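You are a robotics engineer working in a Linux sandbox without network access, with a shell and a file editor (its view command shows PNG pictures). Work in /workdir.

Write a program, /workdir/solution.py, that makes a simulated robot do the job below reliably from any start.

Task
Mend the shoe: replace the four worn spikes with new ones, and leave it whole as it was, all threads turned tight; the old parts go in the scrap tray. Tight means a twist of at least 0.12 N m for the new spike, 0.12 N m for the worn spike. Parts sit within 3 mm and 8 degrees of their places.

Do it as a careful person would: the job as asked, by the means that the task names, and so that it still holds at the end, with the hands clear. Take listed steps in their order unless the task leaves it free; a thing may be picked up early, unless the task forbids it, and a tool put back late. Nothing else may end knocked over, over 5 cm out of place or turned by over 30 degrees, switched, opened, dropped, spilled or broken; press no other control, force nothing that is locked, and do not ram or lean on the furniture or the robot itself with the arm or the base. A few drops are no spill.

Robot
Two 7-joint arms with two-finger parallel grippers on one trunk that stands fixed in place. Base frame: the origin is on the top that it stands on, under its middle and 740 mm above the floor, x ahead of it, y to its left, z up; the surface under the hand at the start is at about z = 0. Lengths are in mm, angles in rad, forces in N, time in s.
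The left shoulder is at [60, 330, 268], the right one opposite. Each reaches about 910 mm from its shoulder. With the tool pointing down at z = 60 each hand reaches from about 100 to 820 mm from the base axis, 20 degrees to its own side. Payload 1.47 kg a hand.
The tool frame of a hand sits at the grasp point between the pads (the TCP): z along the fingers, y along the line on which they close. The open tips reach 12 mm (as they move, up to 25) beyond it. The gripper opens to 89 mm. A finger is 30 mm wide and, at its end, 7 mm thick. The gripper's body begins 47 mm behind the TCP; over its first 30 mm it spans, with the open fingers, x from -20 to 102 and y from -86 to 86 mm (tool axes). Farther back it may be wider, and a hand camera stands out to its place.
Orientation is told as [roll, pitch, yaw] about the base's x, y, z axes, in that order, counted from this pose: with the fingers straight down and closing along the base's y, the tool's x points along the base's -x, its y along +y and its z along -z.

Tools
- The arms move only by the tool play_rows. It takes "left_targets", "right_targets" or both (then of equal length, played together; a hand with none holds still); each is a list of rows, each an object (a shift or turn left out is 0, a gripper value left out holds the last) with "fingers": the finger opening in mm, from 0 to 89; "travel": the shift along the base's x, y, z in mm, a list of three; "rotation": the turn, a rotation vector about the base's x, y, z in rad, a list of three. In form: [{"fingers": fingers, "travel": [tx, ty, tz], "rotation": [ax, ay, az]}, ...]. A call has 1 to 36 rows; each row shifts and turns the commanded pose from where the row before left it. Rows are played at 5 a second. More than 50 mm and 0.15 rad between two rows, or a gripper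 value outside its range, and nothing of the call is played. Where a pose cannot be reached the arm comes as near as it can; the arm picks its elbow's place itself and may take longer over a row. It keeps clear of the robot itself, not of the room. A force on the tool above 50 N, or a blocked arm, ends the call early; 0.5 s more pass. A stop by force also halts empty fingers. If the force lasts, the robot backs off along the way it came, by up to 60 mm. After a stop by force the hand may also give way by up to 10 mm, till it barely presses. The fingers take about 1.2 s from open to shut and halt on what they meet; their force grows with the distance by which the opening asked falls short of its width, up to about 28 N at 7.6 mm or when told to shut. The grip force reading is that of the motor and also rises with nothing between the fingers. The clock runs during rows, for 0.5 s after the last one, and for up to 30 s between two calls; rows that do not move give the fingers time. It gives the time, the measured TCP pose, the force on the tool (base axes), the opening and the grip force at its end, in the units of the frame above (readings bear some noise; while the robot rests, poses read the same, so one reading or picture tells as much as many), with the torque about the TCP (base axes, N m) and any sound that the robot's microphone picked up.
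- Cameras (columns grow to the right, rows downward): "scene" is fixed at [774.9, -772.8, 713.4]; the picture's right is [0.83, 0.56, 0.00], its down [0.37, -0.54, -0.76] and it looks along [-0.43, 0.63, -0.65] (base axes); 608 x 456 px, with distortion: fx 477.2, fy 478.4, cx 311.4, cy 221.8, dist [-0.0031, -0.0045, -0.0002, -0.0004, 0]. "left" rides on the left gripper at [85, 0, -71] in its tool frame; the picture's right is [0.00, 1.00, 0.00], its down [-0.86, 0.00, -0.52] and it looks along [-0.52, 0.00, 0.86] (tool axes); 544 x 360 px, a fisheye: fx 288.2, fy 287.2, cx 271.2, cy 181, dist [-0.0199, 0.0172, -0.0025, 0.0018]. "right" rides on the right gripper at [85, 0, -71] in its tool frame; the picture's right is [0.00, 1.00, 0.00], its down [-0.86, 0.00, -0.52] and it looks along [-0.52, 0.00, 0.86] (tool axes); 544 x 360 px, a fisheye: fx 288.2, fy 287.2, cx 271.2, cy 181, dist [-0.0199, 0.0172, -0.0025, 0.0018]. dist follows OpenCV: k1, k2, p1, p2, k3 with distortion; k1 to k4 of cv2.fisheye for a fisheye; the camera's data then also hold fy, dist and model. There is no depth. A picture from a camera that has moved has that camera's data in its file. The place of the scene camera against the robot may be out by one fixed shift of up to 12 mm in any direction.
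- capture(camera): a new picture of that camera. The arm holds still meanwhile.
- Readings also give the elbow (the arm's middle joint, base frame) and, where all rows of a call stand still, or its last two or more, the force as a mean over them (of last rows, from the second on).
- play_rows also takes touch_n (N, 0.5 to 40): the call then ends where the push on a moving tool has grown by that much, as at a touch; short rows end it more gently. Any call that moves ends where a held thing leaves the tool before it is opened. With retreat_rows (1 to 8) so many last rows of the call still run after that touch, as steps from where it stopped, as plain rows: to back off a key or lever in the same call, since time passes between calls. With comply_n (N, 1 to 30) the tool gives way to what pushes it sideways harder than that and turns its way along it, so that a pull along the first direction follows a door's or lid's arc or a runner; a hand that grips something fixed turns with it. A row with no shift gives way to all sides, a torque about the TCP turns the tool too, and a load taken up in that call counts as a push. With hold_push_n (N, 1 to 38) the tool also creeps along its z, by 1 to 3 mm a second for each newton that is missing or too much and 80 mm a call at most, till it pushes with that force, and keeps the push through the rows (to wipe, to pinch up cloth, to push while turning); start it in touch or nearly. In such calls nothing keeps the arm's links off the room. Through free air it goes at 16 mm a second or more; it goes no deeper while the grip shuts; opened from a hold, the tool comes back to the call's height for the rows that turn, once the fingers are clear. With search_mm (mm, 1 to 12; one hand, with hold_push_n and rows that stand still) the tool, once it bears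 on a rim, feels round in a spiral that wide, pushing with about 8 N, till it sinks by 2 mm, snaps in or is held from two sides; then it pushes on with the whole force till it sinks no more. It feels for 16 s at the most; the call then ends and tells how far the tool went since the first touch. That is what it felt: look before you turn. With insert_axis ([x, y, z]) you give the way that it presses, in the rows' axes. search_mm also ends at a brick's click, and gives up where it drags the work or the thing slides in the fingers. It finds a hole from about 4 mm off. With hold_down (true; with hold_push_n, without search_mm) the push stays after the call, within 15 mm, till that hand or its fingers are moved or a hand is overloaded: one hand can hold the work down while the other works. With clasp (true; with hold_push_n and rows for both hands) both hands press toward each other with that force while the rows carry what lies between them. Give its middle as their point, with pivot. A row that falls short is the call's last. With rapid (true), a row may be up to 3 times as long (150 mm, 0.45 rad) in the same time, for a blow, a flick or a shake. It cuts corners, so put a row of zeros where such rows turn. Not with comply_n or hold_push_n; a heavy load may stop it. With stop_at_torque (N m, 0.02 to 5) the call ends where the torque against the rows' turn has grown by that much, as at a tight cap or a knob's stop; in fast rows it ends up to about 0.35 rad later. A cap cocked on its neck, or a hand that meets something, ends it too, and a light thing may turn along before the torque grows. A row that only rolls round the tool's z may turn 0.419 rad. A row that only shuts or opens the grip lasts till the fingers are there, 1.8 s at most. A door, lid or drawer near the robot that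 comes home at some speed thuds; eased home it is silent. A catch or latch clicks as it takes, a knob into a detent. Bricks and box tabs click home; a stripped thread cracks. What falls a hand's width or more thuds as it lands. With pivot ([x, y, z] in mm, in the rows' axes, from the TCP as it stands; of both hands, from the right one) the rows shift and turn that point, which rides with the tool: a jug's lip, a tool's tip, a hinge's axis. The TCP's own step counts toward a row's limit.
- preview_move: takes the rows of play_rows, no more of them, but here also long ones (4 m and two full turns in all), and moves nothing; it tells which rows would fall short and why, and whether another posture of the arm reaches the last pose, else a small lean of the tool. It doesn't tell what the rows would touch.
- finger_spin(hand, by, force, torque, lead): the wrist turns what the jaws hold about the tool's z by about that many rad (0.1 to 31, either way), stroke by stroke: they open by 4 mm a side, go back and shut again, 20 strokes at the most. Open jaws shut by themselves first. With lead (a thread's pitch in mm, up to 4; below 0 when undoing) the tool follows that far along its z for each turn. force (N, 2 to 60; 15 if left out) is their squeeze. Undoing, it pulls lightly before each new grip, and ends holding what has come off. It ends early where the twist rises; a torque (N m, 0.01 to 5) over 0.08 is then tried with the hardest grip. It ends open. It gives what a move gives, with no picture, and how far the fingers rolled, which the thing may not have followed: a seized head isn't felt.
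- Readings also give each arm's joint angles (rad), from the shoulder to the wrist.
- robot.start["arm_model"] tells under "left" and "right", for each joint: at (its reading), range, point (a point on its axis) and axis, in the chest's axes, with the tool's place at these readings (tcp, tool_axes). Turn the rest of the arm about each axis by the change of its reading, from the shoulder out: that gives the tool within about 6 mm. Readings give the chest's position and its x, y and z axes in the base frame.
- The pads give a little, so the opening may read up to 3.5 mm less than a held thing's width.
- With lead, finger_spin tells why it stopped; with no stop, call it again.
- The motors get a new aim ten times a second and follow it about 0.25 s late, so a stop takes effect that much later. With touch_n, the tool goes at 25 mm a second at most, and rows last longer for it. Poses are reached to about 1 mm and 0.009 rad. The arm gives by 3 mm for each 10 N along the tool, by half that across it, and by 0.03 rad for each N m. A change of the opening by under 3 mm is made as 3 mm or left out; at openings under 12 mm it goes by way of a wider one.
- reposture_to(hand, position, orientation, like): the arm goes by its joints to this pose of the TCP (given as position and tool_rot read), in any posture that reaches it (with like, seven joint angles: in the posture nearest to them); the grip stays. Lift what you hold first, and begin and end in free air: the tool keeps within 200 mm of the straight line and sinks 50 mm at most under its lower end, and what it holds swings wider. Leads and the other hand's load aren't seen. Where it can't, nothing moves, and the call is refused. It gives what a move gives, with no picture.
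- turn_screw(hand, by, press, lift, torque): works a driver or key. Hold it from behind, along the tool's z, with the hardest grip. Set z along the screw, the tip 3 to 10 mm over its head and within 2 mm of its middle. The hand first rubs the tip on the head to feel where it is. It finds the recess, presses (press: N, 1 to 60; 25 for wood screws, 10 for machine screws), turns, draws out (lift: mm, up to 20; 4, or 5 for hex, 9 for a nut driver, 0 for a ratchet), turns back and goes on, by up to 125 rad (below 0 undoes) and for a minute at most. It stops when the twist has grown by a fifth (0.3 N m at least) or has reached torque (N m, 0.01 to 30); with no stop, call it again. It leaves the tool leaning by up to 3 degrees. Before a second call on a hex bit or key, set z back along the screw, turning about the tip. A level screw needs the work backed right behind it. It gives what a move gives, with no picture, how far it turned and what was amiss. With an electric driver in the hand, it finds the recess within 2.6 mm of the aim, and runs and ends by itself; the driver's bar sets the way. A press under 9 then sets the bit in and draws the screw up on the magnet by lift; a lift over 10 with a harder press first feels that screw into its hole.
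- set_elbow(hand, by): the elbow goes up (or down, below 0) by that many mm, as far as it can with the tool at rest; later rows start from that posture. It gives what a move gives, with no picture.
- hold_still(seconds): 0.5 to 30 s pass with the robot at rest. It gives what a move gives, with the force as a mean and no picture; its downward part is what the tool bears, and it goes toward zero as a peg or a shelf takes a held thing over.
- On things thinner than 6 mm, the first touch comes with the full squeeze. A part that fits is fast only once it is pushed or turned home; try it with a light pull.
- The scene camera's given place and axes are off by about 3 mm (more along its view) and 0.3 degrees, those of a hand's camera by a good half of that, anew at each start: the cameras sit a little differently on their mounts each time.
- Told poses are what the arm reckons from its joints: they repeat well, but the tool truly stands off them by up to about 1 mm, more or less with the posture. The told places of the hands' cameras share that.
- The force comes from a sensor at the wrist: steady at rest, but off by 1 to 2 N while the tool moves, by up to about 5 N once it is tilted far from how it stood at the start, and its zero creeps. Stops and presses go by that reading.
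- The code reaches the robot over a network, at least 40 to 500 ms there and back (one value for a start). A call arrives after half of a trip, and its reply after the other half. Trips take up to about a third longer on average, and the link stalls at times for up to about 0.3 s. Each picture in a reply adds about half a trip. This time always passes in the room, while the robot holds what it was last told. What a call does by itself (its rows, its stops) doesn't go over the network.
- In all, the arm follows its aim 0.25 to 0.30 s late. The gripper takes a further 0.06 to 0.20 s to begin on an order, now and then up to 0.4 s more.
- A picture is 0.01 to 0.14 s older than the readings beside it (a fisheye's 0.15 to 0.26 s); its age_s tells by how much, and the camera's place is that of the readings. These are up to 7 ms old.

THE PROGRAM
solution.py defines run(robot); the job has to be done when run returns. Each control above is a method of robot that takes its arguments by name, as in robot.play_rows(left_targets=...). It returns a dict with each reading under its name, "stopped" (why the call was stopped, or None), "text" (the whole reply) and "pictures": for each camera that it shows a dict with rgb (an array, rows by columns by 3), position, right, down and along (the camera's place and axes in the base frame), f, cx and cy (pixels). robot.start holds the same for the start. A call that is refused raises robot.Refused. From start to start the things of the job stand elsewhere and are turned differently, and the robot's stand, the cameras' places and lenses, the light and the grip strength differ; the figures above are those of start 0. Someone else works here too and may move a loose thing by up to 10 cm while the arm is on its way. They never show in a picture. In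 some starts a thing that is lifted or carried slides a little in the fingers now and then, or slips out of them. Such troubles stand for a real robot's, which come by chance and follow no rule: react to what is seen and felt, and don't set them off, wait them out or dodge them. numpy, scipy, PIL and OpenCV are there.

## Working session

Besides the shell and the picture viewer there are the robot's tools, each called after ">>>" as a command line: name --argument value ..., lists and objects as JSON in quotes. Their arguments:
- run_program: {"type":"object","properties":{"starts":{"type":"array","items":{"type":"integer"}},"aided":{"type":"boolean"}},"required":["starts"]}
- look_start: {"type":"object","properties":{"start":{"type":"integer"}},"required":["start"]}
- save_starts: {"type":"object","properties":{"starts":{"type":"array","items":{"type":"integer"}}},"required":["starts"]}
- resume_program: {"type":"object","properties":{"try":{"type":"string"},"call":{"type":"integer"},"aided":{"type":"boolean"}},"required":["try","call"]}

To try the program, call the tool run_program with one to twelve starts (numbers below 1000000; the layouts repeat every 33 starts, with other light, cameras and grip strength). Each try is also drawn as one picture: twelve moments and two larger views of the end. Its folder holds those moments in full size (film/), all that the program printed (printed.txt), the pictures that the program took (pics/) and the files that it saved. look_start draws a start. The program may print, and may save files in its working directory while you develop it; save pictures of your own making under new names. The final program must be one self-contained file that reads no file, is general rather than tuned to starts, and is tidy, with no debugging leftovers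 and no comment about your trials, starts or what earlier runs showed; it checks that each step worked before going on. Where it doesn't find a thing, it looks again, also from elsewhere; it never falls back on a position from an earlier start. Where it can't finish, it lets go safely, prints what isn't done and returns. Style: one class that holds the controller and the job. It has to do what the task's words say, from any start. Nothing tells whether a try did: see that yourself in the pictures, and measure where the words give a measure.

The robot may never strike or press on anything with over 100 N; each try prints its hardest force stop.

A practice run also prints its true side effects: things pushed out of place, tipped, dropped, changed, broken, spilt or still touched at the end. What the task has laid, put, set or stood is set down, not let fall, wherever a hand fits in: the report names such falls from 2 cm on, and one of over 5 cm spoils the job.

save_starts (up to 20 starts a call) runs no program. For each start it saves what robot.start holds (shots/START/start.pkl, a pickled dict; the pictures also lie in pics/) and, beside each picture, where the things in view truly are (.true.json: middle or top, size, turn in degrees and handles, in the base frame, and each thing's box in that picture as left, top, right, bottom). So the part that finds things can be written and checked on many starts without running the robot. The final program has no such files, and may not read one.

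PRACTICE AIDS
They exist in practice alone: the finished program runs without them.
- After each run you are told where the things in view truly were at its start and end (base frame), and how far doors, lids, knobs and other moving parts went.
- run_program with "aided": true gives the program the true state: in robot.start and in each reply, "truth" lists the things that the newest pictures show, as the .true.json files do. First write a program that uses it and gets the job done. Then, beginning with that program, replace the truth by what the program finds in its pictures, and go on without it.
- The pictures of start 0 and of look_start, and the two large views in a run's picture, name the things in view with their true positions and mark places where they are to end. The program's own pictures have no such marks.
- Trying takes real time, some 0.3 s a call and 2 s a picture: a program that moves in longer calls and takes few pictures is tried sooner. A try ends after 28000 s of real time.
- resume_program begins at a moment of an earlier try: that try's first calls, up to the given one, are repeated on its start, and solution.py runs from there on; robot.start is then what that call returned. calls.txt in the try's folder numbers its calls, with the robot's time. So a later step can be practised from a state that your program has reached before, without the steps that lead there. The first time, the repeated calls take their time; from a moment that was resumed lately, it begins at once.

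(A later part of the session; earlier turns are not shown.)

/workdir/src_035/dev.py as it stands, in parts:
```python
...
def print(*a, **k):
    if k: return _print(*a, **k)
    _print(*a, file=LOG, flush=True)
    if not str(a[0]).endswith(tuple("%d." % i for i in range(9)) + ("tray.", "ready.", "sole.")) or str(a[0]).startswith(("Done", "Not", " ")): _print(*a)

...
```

>>> run_program --starts '[132,133,134,135,136,137,138,139,140,141,142,143]'

```text
start 132: the program ran to its end; ended at 654 s after 360 calls; force stops 0; side effects: none; picture: runs/035_start132/film.png
truly, at the start (base frame, mm): new spike middle [659.0, -372.0, 7.0], turned 9.0 degrees; new spike middle [342.0, -323.0, 7.0], turned -84.0 degrees; new spike middle [344.0, -179.0, 141.0], turned -45.0 degrees; new spike middle [342.0, -255.0, 141.0], turned -45.0 degrees; new spike middle [435.0, -494.0, 7.0], turned -92.0 degrees; new spike middle [416.0, -322.0, 141.0], turned -45.0 degrees; new spike middle [452.0, -286.0, 141.0], turned -45.0 degrees; new spike middle [462.0, -214.0, 7.0], turned -110.0 degrees; worn spike middle [290.0, -168.0, 140.0], turned -45.0 degrees; worn spike middle [303.0, -221.0, 140.0], turned -45.0 degrees; worn spike middle [382.0, -215.0, 140.0], turned -45.0 degrees; worn spike middle [470.0, -339.0, 140.0], turned -45.0 degrees; scrap top [191.0, -64.0, 4.0], turned -45.0 degrees; spike block middle [562.0, -435.0, 8.0], turned -45.0 degrees; scrap tray middle [191.0, -64.0, 15.0], turned -45.0 degrees
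truly, at the end (base frame, mm): new spike middle [290.0, -168.0, 141.0], turned 59.0 degrees; new spike middle [470.0, -339.0, 141.0], turned -92.0 degrees; new spike middle [344.0, -179.0, 141.0], turned -45.0 degrees; new spike middle [342.0, -255.0, 141.0], turned -45.0 degrees; new spike middle [303.0, -221.0, 141.0], turned -97.0 degrees; new spike middle [416.0, -322.0, 141.0], turned -45.0 degrees; new spike middle [452.0, -286.0, 141.0], turned -45.0 degrees; new spike middle [382.0, -215.0, 141.0], turned -104.0 degrees; worn spike middle [190.0, -15.0, 11.0], turned -43.0 degrees; worn spike middle [141.0, -62.0, 10.0], turned -135.0 degrees; worn spike middle [204.0, -101.0, 10.0], turned -61.0 degrees; worn spike middle [189.0, -63.0, 10.0], turned -106.0 degrees; scrap top [191.0, -63.0, 4.0], turned -45.0 degrees
Getting ready.
Unscrewing the worn spike in socket 1.
Laying worn spike 1 in the tray.
Fetching a new spike for socket 1.
Starting a new spike in socket 1.
Fetching a new spike for socket 1.
Starting a new spike in socket 1.
Unscrewing the worn spike in socket 5.
Laying worn spike 2 in the tray.
Fetching a new spike for socket 5.
Starting a new spike in socket 5.
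Fetching a new spike for socket 5.
Starting a new spike in socket 5.
Unscrewing the worn spike in socket 6.
Laying worn spike 3 in the tray.
Fetching a new spike for socket 6.
Starting a new spike in socket 6.
Unscrewing the worn spike in socket 8.
Laying worn spike 4 in the tray.
Fetching a new spike for socket 8.
Starting a new spike in socket 8.
Checking the work.
Done: 4 spikes replaced and tight, the worn ones are in the tray.

start 133: the program ran to its end; ended at 726 s after 343 calls; force stops 0; side effects: none; picture: runs/035_start133/film.png
truly, at the start (base frame, mm): new spike middle [556.0, -417.0, 7.0], turned 179.0 degrees; new spike middle [434.0, -141.0, 7.0], turned 98.0 degrees; new spike middle [274.0, -108.0, 141.0], turned -45.0 degrees; new spike middle [272.0, -184.0, 141.0], turned -45.0 degrees; new spike middle [262.0, -281.0, 7.0], turned 147.0 degrees; new spike middle [346.0, -251.0, 141.0], turned -45.0 degrees; new spike middle [382.0, -215.0, 141.0], turned -45.0 degrees; new spike middle [462.0, -452.0, 7.0], turned 29.0 degrees; worn spike middle [219.0, -98.0, 140.0], turned -45.0 degrees; worn spike middle [232.0, -150.0, 140.0], turned -45.0 degrees; worn spike middle [311.0, -144.0, 140.0], turned -45.0 degrees; worn spike middle [400.0, -268.0, 140.0], turned -45.0 degrees; scrap top [173.0, -63.0, 4.0], turned -177.0 degrees; spike block middle [491.0, -364.0, 8.0], turned -45.0 degrees; scrap tray middle [173.0, -63.0, 15.0], turned -177.0 degrees
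truly, at the end (base frame, mm): new spike middle [219.0, -98.0, 141.0], turned -67.0 degrees; new spike middle [311.0, -144.0, 141.0], turned 79.0 degrees; new spike middle [274.0, -108.0, 141.0], turned -45.0 degrees; new spike middle [272.0, -184.0, 141.0], turned -45.0 degrees; new spike middle [400.0, -268.0, 141.0], turned -157.0 degrees; new spike middle [346.0, -251.0, 141.0], turned -45.0 degrees; new spike middle [382.0, -215.0, 141.0], turned -45.0 degrees; new spike middle [232.0, -150.0, 141.0], turned -159.0 degrees
Getting ready.
Unscrewing the worn spike in socket 1.
Laying worn spike 1 in the tray.
Fetching a new spike for socket 1.
Starting a new spike in socket 1.
Fetching a new spike for socket 1.
Starting a new spike in socket 1.
Unscrewing the worn spike in socket 5.
Laying worn spike 2 in the tray.
Fetching a new spike for socket 5.
Starting a new spike in socket 5.
Unscrewing the worn spike in socket 6.
Laying worn spike 3 in the tray.
Fetching a new spike for socket 6.
Starting a new spike in socket 6.
Unscrewing the worn spike in socket 8.
Laying worn spike 4 in the tray.
Fetching a new spike for socket 8.
Starting a new spike in socket 8.
Checking the work.
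Done: 4 spikes replaced and tight, the worn ones are in the tray.

start 134: the program ran to its end; ended at 646 s after 363 calls; force stops 0; side effects: none; picture: runs/035_start134/film.png
truly, at the start (base frame, mm): new spike middle [437.0, -463.0, 7.0], turned 53.0 degrees; new spike middle [507.0, -503.0, 7.0], turned 155.0 degrees; new spike middle [344.0, -179.0, 141.0], turned -45.0 degrees; new spike middle [342.0, -255.0, 141.0], turned -45.0 degrees; new spike middle [265.0, -281.0, 7.0], turned 68.0 degrees; new spike middle [416.0, -322.0, 141.0], turned -45.0 degrees; new spike middle [452.0, -286.0, 141.0], turned -45.0 degrees; new spike middle [390.0, -380.0, 7.0], turned -148.0 degrees; worn spike middle [290.0, -168.0, 140.0], turned -45.0 degrees; worn spike middle [303.0, -221.0, 140.0], turned -45.0 degrees; worn spike middle [382.0, -215.0, 140.0], turned -45.0 degrees; worn spike middle [470.0, -339.0, 140.0], turned -45.0 degrees; scrap top [203.0, -122.0, 4.0], turned 45.0 degrees; scrap tray middle [203.0, -122.0, 15.0], turned 45.0 degrees
truly, at the end (base frame, mm): new spike middle [303.0, -221.0, 141.0], turned 123.0 degrees; new spike middle [290.0, -168.0, 141.0], turned 177.0 degrees; new spike middle [344.0, -179.0, 141.0], turned -45.0 degrees; new spike middle [342.0, -255.0, 141.0], turned -45.0 degrees; new spike middle [470.0, -339.0, 141.0], turned 49.0 degrees; new spike middle [416.0, -322.0, 141.0], turned -45.0 degrees; new spike middle [452.0, -286.0, 141.0], turned -45.0 degrees; new spike middle [382.0, -215.0, 141.0], turned -127.0 degrees; worn spike middle [201.0, -172.0, 10.0], turned -119.0 degrees; worn spike middle [243.0, -134.0, 10.0], turned -32.0 degrees; worn spike middle [191.0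, -136.0, 10.0], turned -32.0 degrees; worn spike middle [220.0, -86.0, 10.0], turned -60.0 degrees; scrap top [203.0, -122.0, 4.0], turned 45.0 degrees
Getting ready.
Unscrewing the worn spike in socket 1.
Laying worn spike 1 in the tray.
Fetching a new spike for socket 1.
Starting a new spike in socket 1.
Fetching a new spike for socket 1.
Starting a new spike in socket 1.
Unscrewing the worn spike in socket 5.
Laying worn spike 2 in the tray.
Fetching a new spike for socket 5.
Starting a new spike in socket 5.
Fetching a new spike for socket 5.
Starting a new spike in socket 5.
Unscrewing the worn spike in socket 6.
Laying worn spike 3 in the tray.
Fetching a new spike for socket 6.
Starting a new spike in socket 6.
Unscrewing the worn spike in socket 8.
Laying worn spike 4 in the tray.
Fetching a new spike for socket 8.
Starting a new spike in socket 8.
Checking the work.
Done: 4 spikes replaced and tight, the worn ones are in the tray.

start 135: the program ran to its end; ended at 668 s after 325 calls; force stops 0; side effects: none; picture: runs/035_start135/film.png
truly, at the start (base frame, mm): new spike middle [560.0, -299.0, 7.0], turned -9.0 degrees; new spike middle [636.0, -365.0, 7.0], turned -109.0 degrees; new spike middle [309.0, -144.0, 141.0], turned -45.0 degrees; new spike middle [307.0, -219.0, 141.0], turned -45.0 degrees; new spike middle [570.0, -506.0, 7.0], turned -42.0 degrees; new spike middle [381.0, -286.0, 141.0], turned -45.0 degrees; new spike middle [417.0, -250.0, 141.0], turned -45.0 degrees; new spike middle [508.0, -499.0, 7.0], turned -41.0 degrees; worn spike middle [255.0, -133.0, 140.0], turned -45.0 degrees; worn spike middle [267.0, -185.0, 140.0], turned -45.0 degrees; worn spike middle [346.0, -180.0, 140.0],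 turned -45.0 degrees; worn spike middle [435.0, -303.0, 140.0], turned -45.0 degrees; scrap top [180.0, -85.0, 4.0], turned -32.0 degrees; spike block middle [527.0, -400.0, 8.0], turned -45.0 degrees; scrap tray middle [180.0, -85.0, 15.0], turned -32.0 degrees
truly, at the end (base frame, mm): new spike middle [346.0, -180.0, 141.0], turned 11.0 degrees; new spike middle [267.0, -185.0, 141.0], turned -71.0 degrees; new spike middle [309.0, -144.0, 141.0], turned -45.0 degrees; new spike middle [307.0, -219.0, 141.0], turned -45.0 degrees; new spike middle [255.0, -133.0, 141.0], turned 42.0 degrees; new spike middle [381.0, -286.0, 141.0], turned -45.0 degrees; new spike middle [417.0, -250.0, 141.0], turned -45.0 degrees; new spike middle [435.0, -303.0, 141.0], turned -17.0 degrees; worn spike middle [131.0, -54.0, 10.0], turned -87.0 degrees; worn spike middle [185.0, -108.0, 11.0], turned -76.0 degrees; worn spike middle [144.0, -100.0, 10.0], turned -78.0 degrees; worn spike middle [173.0, -59.0, 10.0], turned -75.0 degrees; scrap top [180.0, -85.0, 4.0], turned -32.0 degrees
Getting ready.
Unscrewing the worn spike in socket 1.
Laying worn spike 1 in the tray.
Fetching a new spike for socket 1.
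Starting a new spike in socket 1.
Unscrewing the worn spike in socket 5.
Laying worn spike 2 in the tray.
Fetching a new spike for socket 5.
Starting a new spike in socket 5.
Unscrewing the worn spike in socket 6.
Laying worn spike 3 in the tray.
Fetching a new spike for socket 6.
Starting a new spike in socket 6.
Unscrewing the worn spike in socket 8.
Laying worn spike 4 in the tray.
Fetching a new spike for socket 8.
Starting a new spike in socket 8.
Checking the work.
Done: 4 spikes replaced and tight, the worn ones are in the tray.

start 136: the program ran to its end; ended at 694 s after 366 calls; force stops 0; side effects: none; picture: runs/035_start136/film.png
truly, at the start (base frame, mm): new spike middle [455.0, -233.0, 7.0], turned 47.0 degrees; new spike middle [317.0, -366.0, 7.0], turned -12.0 degrees; new spike middle [238.0, -144.0, 141.0], turned -45.0 degrees; new spike middle [236.0, -219.0, 141.0], turned -45.0 degrees; new spike middle [349.0, -458.0, 7.0], turned -100.0 degrees; new spike middle [310.0, -286.0, 141.0], turned -45.0 degrees; new spike middle [346.0, -250.0, 141.0], turned -45.0 degrees; new spike middle [545.0, -473.0, 7.0], turned -151.0 degrees; worn spike middle [184.0, -133.0, 140.0], turned -45.0 degrees; worn spike middle [197.0, -185.0, 140.0], turned -45.0 degrees; worn spike middle [276.0, -180.0, 140.0], turned -45.0 degrees; worn spike middle [364.0, -303.0, 140.0], turned -45.0 degrees; scrap top [112.0, -109.0, 4.0], turned 44.0 degrees; spike block middle [456.0, -400.0, 8.0], turned -45.0 degrees
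truly, at the end (base frame, mm): new spike middle [276.0, -180.0, 141.0], turned 82.0 degrees; new spike middle [364.0, -303.0, 141.0], turned 70.0 degrees; new spike middle [238.0, -144.0, 141.0], turned -45.0 degrees; new spike middle [236.0, -219.0, 141.0], turned -45.0 degrees; new spike middle [197.0, -185.0, 141.0], turned 44.0 degrees; new spike middle [310.0, -286.0, 141.0], turned -45.0 degrees; new spike middle [346.0, -250.0, 141.0], turned -45.0 degrees; new spike middle [184.0, -133.0, 141.0], turned 39.0 degrees; worn spike middle [109.0, -160.0, 10.0], turned 75.0 degrees; worn spike middle [154.0, -103.0, 10.0], turned 20.0 degrees; worn spike middle [74.0, -123.0, 10.0], turned -151.0 degrees; worn spike middle [125.0, -71.0, 10.0], turned -150.0 degrees; scrap top [112.0, -109.0, 4.0], turned 44.0 degrees; toe guards carton middle [276.0, 389.0, 28.0], turned -47.0 degrees; heel grips carton middle [163.0, 488.0, 28.0], turned -39.0 degrees; scrap tray middle [112.0, -109.0, 15.0], turned 44.0 degrees
Getting ready.
Unscrewing the worn spike in socket 1.
Laying worn spike 1 in the tray.
Fetching a new spike for socket 1.
Starting a new spike in socket 1.
Fetching a new spike for socket 1.
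Starting a new spike in socket 1.
Unscrewing the worn spike in socket 5.
Laying worn spike 2 in the tray.
Fetching a new spike for socket 5.
Starting a new spike in socket 5.
Unscrewing the worn spike in socket 6.
Laying worn spike 3 in the tray.
Fetching a new spike for socket 6.
Starting a new spike in socket 6.
Unscrewing the worn spike in socket 8.
Laying worn spike 4 in the tray.
Fetching a new spike for socket 8.
Starting a new spike in socket 8.
Checking the work.
Done: 4 spikes replaced and tight, the worn ones are in the tray.

start 137: the program ran to its end; ended at 720 s after 382 calls; force stops 0; side effects: none; picture: runs/035_start137/film.png
truly, at the start (base frame, mm): new spike middle [121.0, -199.0, 7.0], turned 150.0 degrees; new spike middle [191.0, -287.0, 7.0], turned 136.0 degrees; new spike middle [363.0, -316.0, 141.0], turned 135.0 degrees; new spike middle [365.0, -240.0, 141.0], turned 135.0 degrees; new spike middle [389.0, -154.0, 7.0], turned 123.0 degrees; new spike middle [291.0, -173.0, 141.0], turned 135.0 degrees; new spike middle [255.0, -209.0, 141.0], turned 135.0 degrees; new spike middle [262.0, -18.0, 7.0], turned -158.0 degrees; worn spike middle [417.0, -327.0, 140.0], turned 135.0 degrees; worn spike middle [405.0, -274.0, 140.0], turned 135.0 degrees; worn spike middle [325.0, -280.0, 140.0], turned 135.0 degrees; worn spike middle [237.0, -156.0, 140.0], turned 135.0 degrees; scrap top [498.0, -377.0, 4.0], turned -4.0 degrees; scrap tray middle [498.0, -377.0, 15.0], turned -4.0 degrees
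truly, at the end (base frame, mm): new spike middle [405.0, -274.0, 141.0], turned 175.0 degrees; new spike middle [325.0, -280.0, 141.0], turned 39.0 degrees; new spike middle [363.0, -316.0, 141.0], turned 135.0 degrees; new spike middle [365.0, -240.0, 141.0], turned 135.0 degrees; new spike middle [237.0, -156.0, 141.0], turned 147.0 degrees; new spike middle [291.0, -173.0, 141.0], turned 135.0 degrees; new spike middle [255.0, -209.0, 141.0], turned 135.0 degrees; new spike middle [417.0, -327.0, 141.0], turned -179.0 degrees; worn spike middle [554.0, -397.0, 10.0], turned -30.0 degrees; worn spike middle [466.0, -359.0, 11.0], turned -46.0 degrees; worn spike middle [537.0, -360.0, 10.0], turned 14.0 degrees; worn spike middle [499.0, -395.0, 10.0], turned -60.0 degrees; scrap top [499.0, -378.0, 4.0], turned -4.0 degrees
Getting ready.
Unscrewing the worn spike in socket 1.
Laying worn spike 1 in the tray.
Fetching a new spike for socket 1.
Starting a new spike in socket 1.
Unscrewing the worn spike in socket 5.
Laying worn spike 2 in the tray.
Fetching a new spike for socket 5.
Starting a new spike in socket 5.
Fetching a new spike for socket 5.
Starting a new spike in socket 5.
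  That failed: the new spike didn't start in its thread.
Fetching a new spike for socket 5.
Starting a new spike in socket 5.
Unscrewing the worn spike in socket 6.
Laying worn spike 3 in the tray.
Fetching a new spike for socket 6.
Starting a new spike in socket 6.
Fetching a new spike for socket 6.
Starting a new spike in socket 6.
Unscrewing the worn spike in socket 8.
Laying worn spike 4 in the tray.
Fetching a new spike for socket 8.
Starting a new spike in socket 8.
Checking the work.
Done: 4 spikes replaced and tight, the worn ones are in the tray.

start 138: the program ran to its end; ended at 669 s after 376 calls; force stops 0; side effects: none; picture: runs/035_start138/film.png
truly, at the start (base frame, mm): new spike middle [100.0, 54.0, 7.0], turned 169.0 degrees; new spike middle [305.0, -117.0, 7.0], turned -15.0 degrees; new spike middle [363.0, -316.0, 141.0], turned 135.0 degrees; new spike middle [365.0, -240.0, 141.0], turned 135.0 degrees; new spike middle [417.0, -202.0, 7.0], turned 46.0 degrees; new spike middle [291.0, -173.0, 141.0], turned 135.0 degrees; new spike middle [255.0, -209.0, 141.0], turned 135.0 degrees; new spike middle [286.0, -55.0, 7.0], turned 102.0 degrees; worn spike middle [417.0, -327.0, 140.0], turned 135.0 degrees; worn spike middle [405.0, -274.0, 140.0], turned 135.0 degrees; worn spike middle [325.0, -280.0, 140.0], turned 135.0 degrees; worn spike middle [237.0, -156.0, 140.0], turned 135.0 degrees; scrap top [471.0, -404.0, 4.0], turned -31.0 degrees; spike block middle [145.0, -60.0, 8.0], turned 135.0 degrees; scrap tray middle [471.0, -404.0, 15.0], turned -31.0 degrees
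truly, at the end (base frame, mm): new spike middle [417.0, -327.0, 141.0], turned 102.0 degrees; new spike middle [325.0, -280.0, 141.0], turned -128.0 degrees; new spike middle [363.0, -316.0, 141.0], turned 135.0 degrees; new spike middle [365.0, -240.0, 141.0], turned 135.0 degrees; new spike middle [237.0, -156.0, 141.0], turned 129.0 degrees; new spike middle [291.0, -173.0, 141.0], turned 135.0 degrees; new spike middle [255.0, -209.0, 141.0], turned 135.0 degrees; new spike middle [405.0, -274.0, 141.0], turned 112.0 degrees; worn spike middle [528.0, -419.0, 10.0], turned 59.0 degrees; worn spike middle [447.0, -369.0, 10.0], turned 3.0 degrees; worn spike middle [440.0, -421.0, 10.0], turned -134.0 degrees; worn spike middle [487.0, -414.0, 10.0], turned -90.0 degrees; scrap top [471.0, -404.0, 4.0], turned -31.0 degrees
Getting ready.
Unscrewing the worn spike in socket 1.
Laying worn spike 1 in the tray.
Fetching a new spike for socket 1.
Starting a new spike in socket 1.
Fetching a new spike for socket 1.
Starting a new spike in socket 1.
Unscrewing the worn spike in socket 5.
Laying worn spike 2 in the tray.
Fetching a new spike for socket 5.
Starting a new spike in socket 5.
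Fetching a new spike for socket 5.
Starting a new spike in socket 5.
Unscrewing the worn spike in socket 6.
Laying worn spike 3 in the tray.
Fetching a new spike for socket 6.
  That failed: the fingers didn't close on a spike's rim.
Fetching a new spike for socket 6.
Starting a new spike in socket 6.
Unscrewing the worn spike in socket 8.
Laying worn spike 4 in the tray.
Fetching a new spike for socket 8.
Starting a new spike in socket 8.
Fetching a new spike for socket 8.
Starting a new spike in socket 8.
Checking the work.
Done: 4 spikes replaced and tight, the worn ones are in the tray.

start 139: the program ran to its end; ended at 725 s after 390 calls; force stops 0; side effects: none; picture: runs/035_start139/film.png
truly, at the start (base frame, mm): new spike middle [400.0, -218.0, 7.0], turned -167.0 degrees; new spike middle [221.0, -63.0, 11.0], turned -108.0 degrees; new spike middle [292.0, -316.0, 141.0], turned 135.0 degrees; new spike middle [294.0, -240.0, 141.0], turned 135.0 degrees; new spike middle [310.0, -170.0, 7.0], turned 99.0 degrees; new spike middle [220.0, -173.0, 141.0], turned 135.0 degrees; new spike middle [184.0, -209.0, 141.0], turned 135.0 degrees; new spike middle [74.0, -180.0, 7.0], turned 33.0 degrees; worn spike middle [347.0, -327.0, 140.0], turned 135.0 degrees; worn spike middle [334.0, -274.0, 140.0], turned 135.0 degrees; worn spike middle [255.0, -280.0, 140.0], turned 135.0 degrees; worn spike middle [166.0, -156.0, 140.0], turned 135.0 degrees; scrap top [374.0, -408.0, 4.0], turned -142.0 degrees; spike block middle [146.0, -38.0, 8.0], turned 130.0 degrees; scrap tray middle [374.0, -408.0, 15.0], turned -142.0 degrees
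truly, at the end (base frame, mm): new spike middle [166.0, -156.0, 141.0], turned -160.0 degrees; new spike middle [347.0, -327.0, 141.0], turned -92.0 degrees; new spike middle [292.0, -316.0, 141.0], turned 135.0 degrees; new spike middle [294.0, -240.0, 141.0], turned 135.0 degrees; new spike middle [255.0, -280.0, 141.0], turned 50.0 degrees; new spike middle [220.0, -173.0, 141.0], turned 135.0 degrees; new spike middle [184.0, -209.0, 141.0], turned 135.0 degrees; new spike middle [334.0, -274.0, 141.0], turned 162.0 degrees; worn spike middle [423.0, -411.0, 10.0], turned 105.0 degrees; worn spike middle [341.0, -394.0, 11.0], turned -45.0 degrees; worn spike middle [391.0, -374.0, 11.0], turned 72.0 degrees; worn spike middle [369.0, -432.0, 10.0], turned -105.0 degrees; scrap top [375.0, -408.0, 4.0], turned -142.0 degrees; toe guards carton middle [255.0, -848.0, 28.0], turned 133.0 degrees; heel grips carton middle [368.0, -947.0, 28.0], turned 141.0 degrees
Getting ready.
Unscrewing the worn spike in socket 1.
Laying worn spike 1 in the tray.
Fetching a new spike for socket 1.
Starting a new spike in socket 1.
Unscrewing the worn spike in socket 5.
Laying worn spike 2 in the tray.
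Fetching a new spike for socket 5.
Starting a new spike in socket 5.
Fetching a new spike for socket 5.
Starting a new spike in socket 5.
Unscrewing the worn spike in socket 6.
Laying worn spike 3 in the tray.
Fetching a new spike for socket 6.
Starting a new spike in socket 6.
Unscrewing the worn spike in socket 8.
Laying worn spike 4 in the tray.
Fetching a new spike for socket 8.
Fetching a new spike for socket 8.
Starting a new spike in socket 8.
Fetching a new spike for socket 8.
Starting a new spike in socket 8.
Checking the work.
Done: 4 spikes replaced and tight, the worn ones are in the tray.

start 140: the program ran to its end; ended at 878 s after 390 calls; force stops 0; side effects: none; picture: runs/035_start140/film.png
truly, at the start (base frame, mm): new spike middle [351.0, -76.0, 7.0], turned 118.0 degrees; new spike middle [380.0, -368.0, 7.0], turned 16.0 degrees; new spike middle [274.0, -108.0, 141.0], turned -45.0 degrees; new spike middle [271.0, -184.0, 141.0], turned -45.0 degrees; new spike middle [571.0, -139.0, 7.0], turned -136.0 degrees; new spike middle [346.0, -251.0, 141.0], turned -45.0 degrees; new spike middle [382.0, -215.0, 141.0], turned -45.0 degrees; new spike middle [263.0, -238.0, 7.0], turned -165.0 degrees; worn spike middle [219.0, -98.0, 140.0], turned -45.0 degrees; worn spike middle [232.0, -150.0, 140.0], turned -45.0 degrees; worn spike middle [311.0, -144.0, 140.0], turned -45.0 degrees; worn spike middle [399.0, -268.0, 140.0], turned -45.0 degrees; scrap top [172.0, -47.0, 4.0], turned 17.0 degrees; spike block middle [524.0, -220.0, 8.0], turned -76.0 degrees
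truly, at the end (base frame, mm): new spike middle [399.0, -268.0, 141.0], turned 111.0 degrees; new spike middle [311.0, -144.0, 141.0], turned 81.0 degrees; new spike middle [274.0, -108.0, 141.0], turned -45.0 degrees; new spike middle [271.0, -184.0, 141.0], turned -45.0 degrees; new spike middle [232.0, -150.0, 141.0], turned -97.0 degrees; new spike middle [346.0, -251.0, 141.0], turned -45.0 degrees; new spike middle [382.0, -215.0, 141.0], turned -45.0 degrees; new spike middle [219.0, -98.0, 141.0], turned -154.0 degrees; worn spike middle [167.0, -83.0, 11.0], turned -136.0 degrees; worn spike middle [168.0, -35.0, 10.0], turned 29.0 degrees; worn spike middle [135.0, -58.0, 10.0], turned -126.0 degrees
Getting ready.
Unscrewing the worn spike in socket 1.
Laying worn spike 1 in the tray.
Fetching a new spike for socket 1.
Starting a new spike in socket 1.
Fetching a new spike for socket 1.
Starting a new spike in socket 1.
Unscrewing the worn spike in socket 5.
Laying worn spike 2 in the tray.
Fetching a new spike for socket 5.
Fetching a new spike for socket 5.
Starting a new spike in socket 5.
Unscrewing the worn spike in socket 6.
Laying worn spike 3 in the tray.
Fetching a new spike for socket 6.
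Starting a new spike in socket 6.
Unscrewing the worn spike in socket 8.
Laying worn spike 4 in the tray.
Fetching a new spike for socket 8.
Starting a new spike in socket 8.
Fetching a new spike for socket 8.
Starting a new spike in socket 8.
Checking the work.
Done: 4 spikes replaced and tight, the worn ones are in the tray.

start 141: the program ran to its end; ended at 691 s after 338 calls; force stops 0; side effects: none; picture: runs/035_start141/film.png
truly, at the start (base frame, mm): new spike middle [588.0, -336.0, 7.0], turned -159.0 degrees; new spike middle [592.0, -527.0, 7.0], turned 19.0 degrees; new spike middle [344.0, -179.0, 141.0], turned -45.0 degrees; new spike middle [342.0, -255.0, 141.0], turned -45.0 degrees; new spike middle [484.0, -504.0, 7.0], turned 92.0 degrees; new spike middle [416.0, -322.0, 141.0], turned -45.0 degrees; new spike middle [452.0, -286.0, 141.0], turned -45.0 degrees; new spike middle [620.0, -366.0, 7.0], turned 52.0 degrees; worn spike middle [290.0, -168.0, 140.0], turned -45.0 degrees; worn spike middle [303.0, -221.0, 140.0], turned -45.0 degrees; worn spike middle [382.0, -215.0, 140.0], turned -45.0 degrees; worn spike middle [470.0, -339.0, 140.0], turned -45.0 degrees; scrap top [278.0, -128.0, 4.0], turned 75.0 degrees; scrap tray middle [278.0, -128.0, 15.0], turned 75.0 degrees
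truly, at the end (base frame, mm): new spike middle [470.0, -339.0, 141.0], turned -135.0 degrees; new spike middle [290.0, -168.0, 141.0], turned 58.0 degrees; new spike middle [344.0, -179.0, 141.0], turned -45.0 degrees; new spike middle [342.0, -255.0, 141.0], turned -45.0 degrees; new spike middle [382.0, -215.0, 141.0], turned 146.0 degrees; new spike middle [416.0, -322.0, 141.0], turned -45.0 degrees; new spike middle [452.0, -286.0, 141.0], turned -45.0 degrees; new spike middle [303.0, -221.0, 141.0], turned 14.0 degrees; worn spike middle [303.0, -101.0, 11.0], turned -106.0 degrees; worn spike middle [263.0, -126.0, 11.0], turned -78.0 degrees; worn spike middle [300.0, -125.0, 10.0], turned 15.0 degrees; worn spike middle [265.0, -86.0, 10.0], turned 174.0 degrees; scrap top [278.0, -127.0, 4.0], turned 75.0 degrees
Getting ready.
Unscrewing the worn spike in socket 1.
Laying worn spike 1 in the tray.
Fetching a new spike for socket 1.
Starting a new spike in socket 1.
Unscrewing the worn spike in socket 5.
Laying worn spike 2 in the tray.
Fetching a new spike for socket 5.
Starting a new spike in socket 5.
Unscrewing the worn spike in socket 6.
Laying worn spike 3 in the tray.
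Fetching a new spike for socket 6.
  That failed: the spike isn't where it was seen.
Fetching a new spike for socket 6.
Starting a new spike in socket 6.
Finding worn spike 3.
Unscrewing the worn spike in socket 8.
Laying worn spike 4 in the tray.
Fetching a new spike for socket 8.
  That failed: the spike isn't where it was seen.
Fetching a new spike for socket 8.
Starting a new spike in socket 8.
Checking the work.
Done: 4 spikes replaced and tight, the worn ones are in the tray.

start 142: the program ran to its end; ended at 738 s after 388 calls; force stops 0; side effects: none; picture: runs/035_start142/film.png
truly, at the start (base frame, mm): new spike middle [451.0, -185.0, 7.0], turned -76.0 degrees; new spike middle [410.0, -133.0, 7.0], turned -132.0 degrees; new spike middle [274.0, -108.0, 141.0], turned -45.0 degrees; new spike middle [271.0, -184.0, 141.0], turned -45.0 degrees; new spike middle [301.0, -301.0, 7.0], turned -167.0 degrees; new spike middle [346.0, -251.0, 141.0], turned -45.0 degrees; new spike middle [382.0, -215.0, 141.0], turned -45.0 degrees; new spike middle [626.0, -365.0, 7.0], turned -63.0 degrees; worn spike middle [219.0, -98.0, 140.0], turned -45.0 degrees; worn spike middle [232.0, -150.0, 140.0], turned -45.0 degrees; worn spike middle [311.0, -144.0, 140.0], turned -45.0 degrees; worn spike middle [399.0, -268.0, 140.0], turned -45.0 degrees; scrap top [176.0, -30.0, 4.0], turned 142.0 degrees; spike block middle [491.0, -364.0, 8.0], turned -45.0 degrees; scrap tray middle [176.0, -30.0, 15.0], turned 142.0 degrees
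truly, at the end (base frame, mm): new spike middle [232.0, -150.0, 141.0], turned -97.0 degrees; new spike middle [399.0, -268.0, 141.0], turned -167.0 degrees; new spike middle [274.0, -108.0, 141.0], turned -45.0 degrees; new spike middle [271.0, -184.0, 141.0], turned -45.0 degrees; new spike middle [311.0, -144.0, 141.0], turned -56.0 degrees; new spike middle [346.0, -251.0, 141.0], turned -45.0 degrees; new spike middle [382.0, -215.0, 141.0], turned -45.0 degrees; new spike middle [219.0, -98.0, 141.0], turned 125.0 degrees; worn spike middle [173.0, 21.0, 10.0], turned 131.0 degrees
Getting ready.
Unscrewing the worn spike in socket 1.
Laying worn spike 1 in the tray.
Fetching a new spike for socket 1.
Starting a new spike in socket 1.
Fetching a new spike for socket 1.
Starting a new spike in socket 1.
Unscrewing the worn spike in socket 5.
Laying worn spike 2 in the tray.
Fetching a new spike for socket 5.
Starting a new spike in socket 5.
Fetching a new spike for socket 5.
Starting a new spike in socket 5.
Unscrewing the worn spike in socket 6.
Laying worn spike 3 in the tray.
Fetching a new spike for socket 6.
Starting a new spike in socket 6.
Fetching a new spike for socket 6.
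Starting a new spike in socket 6.
Unscrewing the worn spike in socket 8.
Laying worn spike 4 in the tray.
Fetching a new spike for socket 8.
Starting a new spike in socket 8.
Checking the work.
Done: 4 spikes replaced and tight, the worn ones are in the tray.

start 143: the program ran to its end; ended at 717 s after 386 calls; force stops 0; side effects: none; picture: runs/035_start143/film.png
truly, at the start (base frame, mm): new spike middle [437.0, -441.0, 7.0], turned 170.0 degrees; new spike middle [616.0, -384.0, 7.0], turned 137.0 degrees; new spike middle [274.0, -108.0, 141.0], turned -45.0 degrees; new spike middle [271.0, -184.0, 141.0], turned -45.0 degrees; new spike middle [484.0, -487.0, 7.0], turned -127.0 degrees; new spike middle [346.0, -251.0, 141.0], turned -45.0 degrees; new spike middle [382.0, -215.0, 141.0], turned -45.0 degrees; new spike middle [303.0, -371.0, 7.0], turned 132.0 degrees; worn spike middle [219.0, -98.0, 140.0], turned -45.0 degrees; worn spike middle [232.0, -150.0, 140.0], turned -45.0 degrees; worn spike middle [311.0, -144.0, 140.0], turned -45.0 degrees; worn spike middle [399.0, -268.0, 140.0], turned -45.0 degrees; scrap top [175.0, -71.0, 4.0], turned -65.0 degrees; spike block middle [369.0, -407.0, 8.0], turned -43.0 degrees
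truly, at the end (base frame, mm): new spike middle [311.0, -144.0, 141.0], turned -36.0 degrees; new spike middle [219.0, -98.0, 141.0], turned -141.0 degrees; new spike middle [274.0, -108.0, 141.0], turned -45.0 degrees; new spike middle [271.0, -184.0, 141.0], turned -45.0 degrees; new spike middle [232.0, -150.0, 141.0], turned 6.0 degrees; new spike middle [346.0, -251.0, 141.0], turned -45.0 degrees; new spike middle [382.0, -215.0, 141.0], turned -45.0 degrees; new spike middle [399.0, -268.0, 141.0], turned 159.0 degrees
Getting ready.
Unscrewing the worn spike in socket 1.
Laying worn spike 1 in the tray.
Fetching a new spike for socket 1.
Starting a new spike in socket 1.
Fetching a new spike for socket 1.
Starting a new spike in socket 1.
Unscrewing the worn spike in socket 5.
Laying worn spike 2 in the tray.
Fetching a new spike for socket 5.
Starting a new spike in socket 5.
Fetching a new spike for socket 5.
Starting a new spike in socket 5.
Unscrewing the worn spike in socket 6.
Laying worn spike 3 in the tray.
Fetching a new spike for socket 6.
Starting a new spike in socket 6.
Unscrewing the worn spike in socket 8.
Laying worn spike 4 in the tray.
Fetching a new spike for socket 8.
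Starting a new spike in socket 8.
Checking the work.
Done: 4 spikes replaced and tight, the worn ones are in the tray.
```

```bash
cd /workdir && cat > endpics.py <<'EOF'
import sys,glob,cv2,numpy as np
rows=[]
for d in sys.argv[1:]:
    fs=[f for f in sorted(glob.glob(f'runs/{d}/pics/*.png')) if 'scene' not in f][-3:]
    ims=[cv2.imread(f) for f in fs]
    for im,f in zip(ims,fs): cv2.putText(im,d+' '+f.split('/')[-1],(8,18),0,.55,(255,255,0),2)
    rows.append(np.hstack(ims))
cv2.imwrite('v/x.png',np.vstack(rows))
EOF
python endpics.py 035_start133 035_start140 035_start142 035_start143
```

```text
(no output)
```

View /workdir/v/x.png

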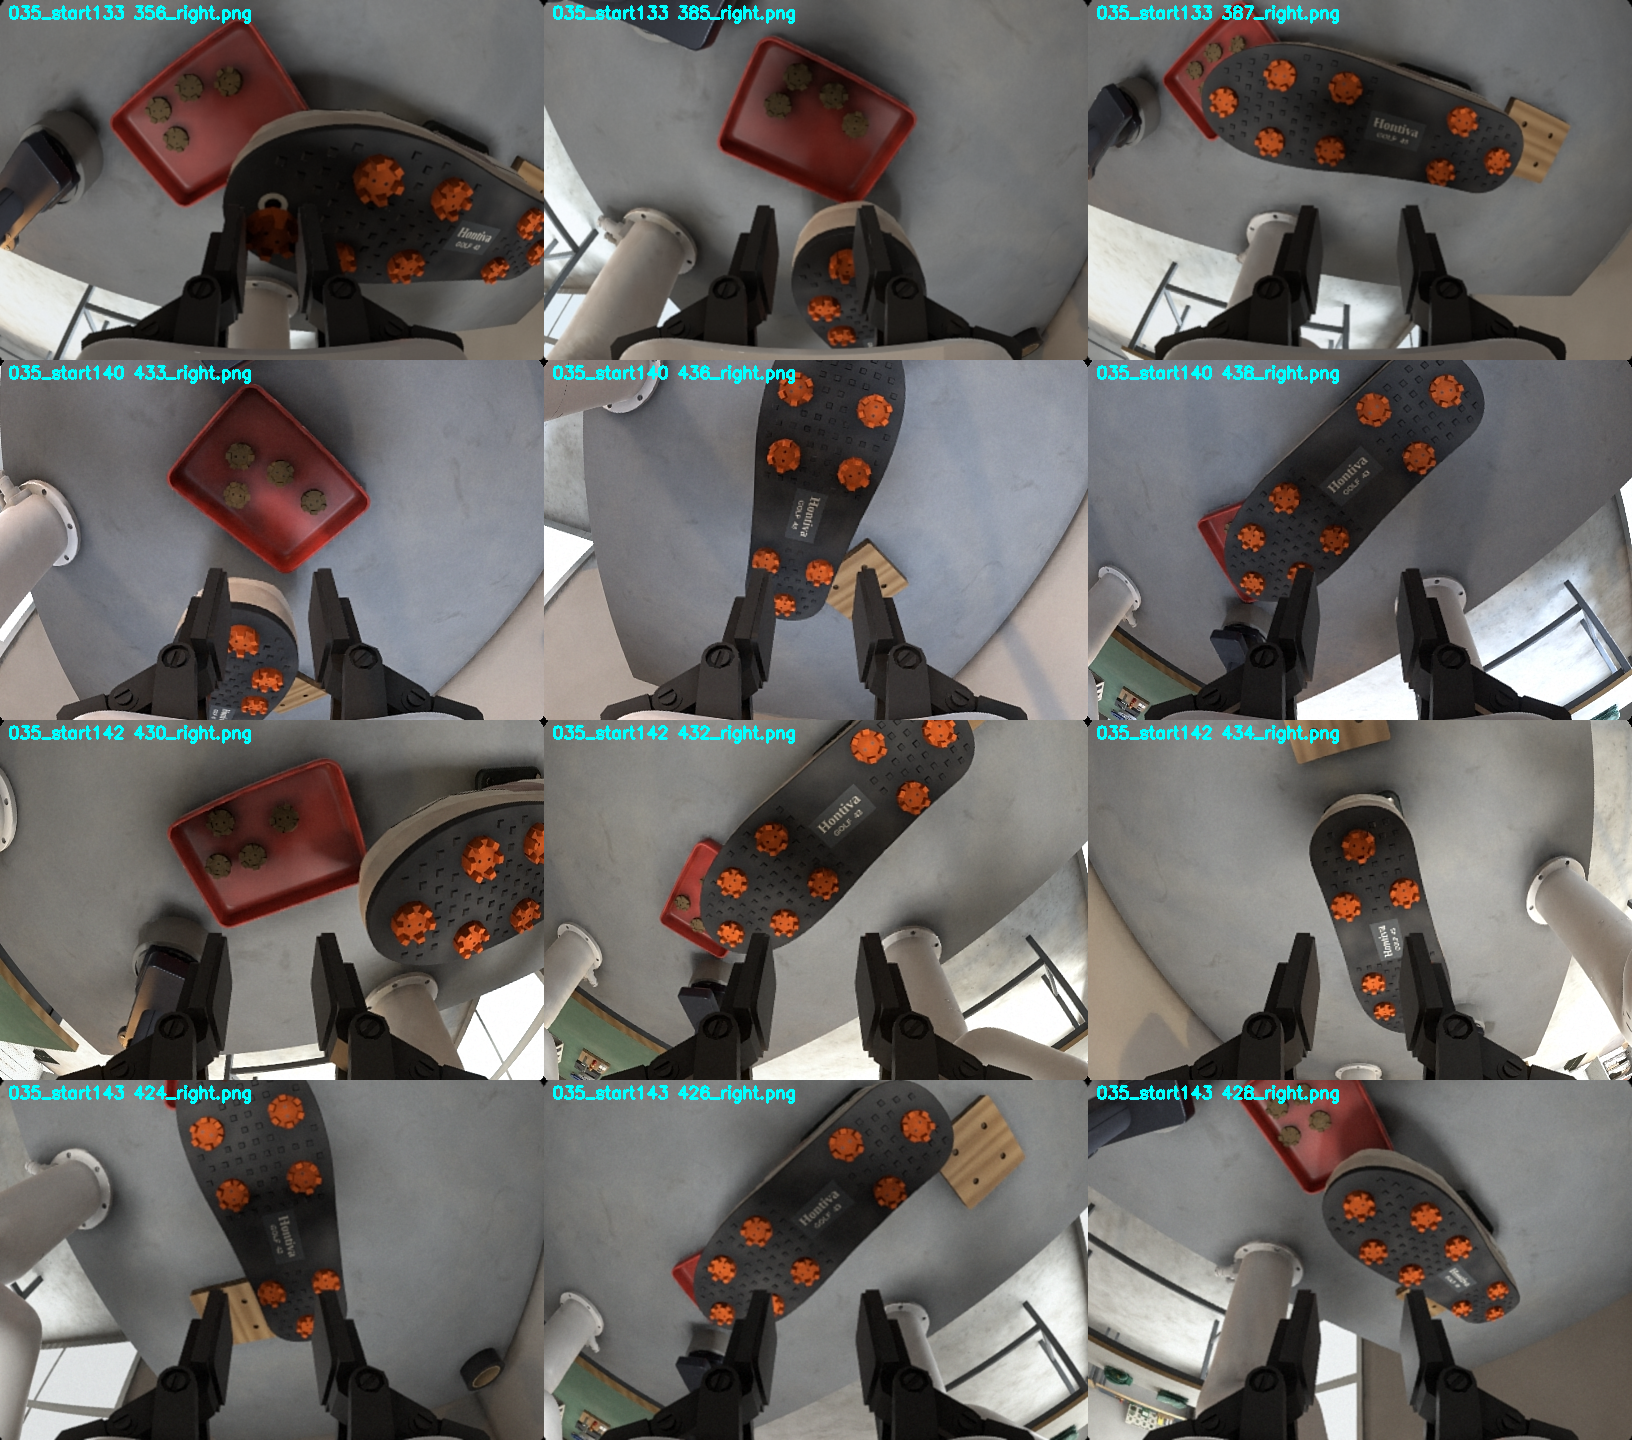

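```bash
cd /workdir && md5sum solution.py && cat endpics.py && ls runs/035_start143/pics | tail -20 && tail -30 runs/035_start143/printed.txt && ls runs/035_start143
```

```text
f66bbd9545888882e056756053d768e3  solution.py
import sys,glob,cv2,numpy as np
rows=[]
for d in sys.argv[1:]:
    fs=[f for f in sorted(glob.glob(f'runs/{d}/pics/*.png')) if 'scene' not in f][-3:]
    ims=[cv2.imread(f) for f in fs]
    for im,f in zip(ims,fs): cv2.putText(im,d+' '+f.split('/')[-1],(8,18),0,.55,(255,255,0),2)
    rows.append(np.hstack(ims))
cv2.imwrite('v/x.png',np.vstack(rows))
374_right.json
374_right.png
375_scene.json
375_scene.png
378_right.json
378_right.png
381_right.json
381_right.png
386_right.json
386_right.png
391_right.json
391_right.png
422_right.json
422_right.png
424_right.json
424_right.png
426_right.json
426_right.png
428_right.json
428_right.png
Getting ready.
Unscrewing the worn spike in socket 1.
Laying worn spike 1 in the tray.
Fetching a new spike for socket 1.
Starting a new spike in socket 1.
Fetching a new spike for socket 1.
Starting a new spike in socket 1.
Unscrewing the worn spike in socket 5.
Laying worn spike 2 in the tray.
Fetching a new spike for socket 5.
Starting a new spike in socket 5.
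Fetching a new spike for socket 5.
Starting a new spike in socket 5.
Unscrewing the worn spike in socket 6.
Laying worn spike 3 in the tray.
Fetching a new spike for socket 6.
Starting a new spike in socket 6.
Unscrewing the worn spike in socket 8.
Laying worn spike 4 in the tray.
Fetching a new spike for socket 8.
Starting a new spike in socket 8.
Checking the work.
Done: 4 spikes replaced and tight, the worn ones are in the tray.
calls.txt
film
film.png
pics
printed.txt
solution.py
```

```bash
cd /workdir && python - <<'E'
import glob,cv2,numpy as np
fs=[f for f in sorted(glob.glob('runs/035_start143/pics/*.png')) if 'scene' not in f]
print(fs[-12:])
sel=fs[-12:-3]
ims=[cv2.imread(f) for f in sel]
for im,f in zip(ims,sel): cv2.putText(im,f.split('/')[-1],(8,18),0,.55,(255,255,0),2)
cv2.imwrite('v/x.png',np.vstack([np.hstack(ims[i:i+3]) for i in (0,3,6)]))
E
```

```text
['runs/035_start143/pics/307_right.png', 'runs/035_start143/pics/336_right.png', 'runs/035_start143/pics/368_right.png', 'runs/035_start143/pics/374_right.png', 'runs/035_start143/pics/378_right.png', 'runs/035_start143/pics/381_right.png', 'runs/035_start143/pics/386_right.png', 'runs/035_start143/pics/391_right.png', 'runs/035_start143/pics/422_right.png', 'runs/035_start143/pics/424_right.png', 'runs/035_start143/pics/426_right.png', 'runs/035_start143/pics/428_right.png']
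```

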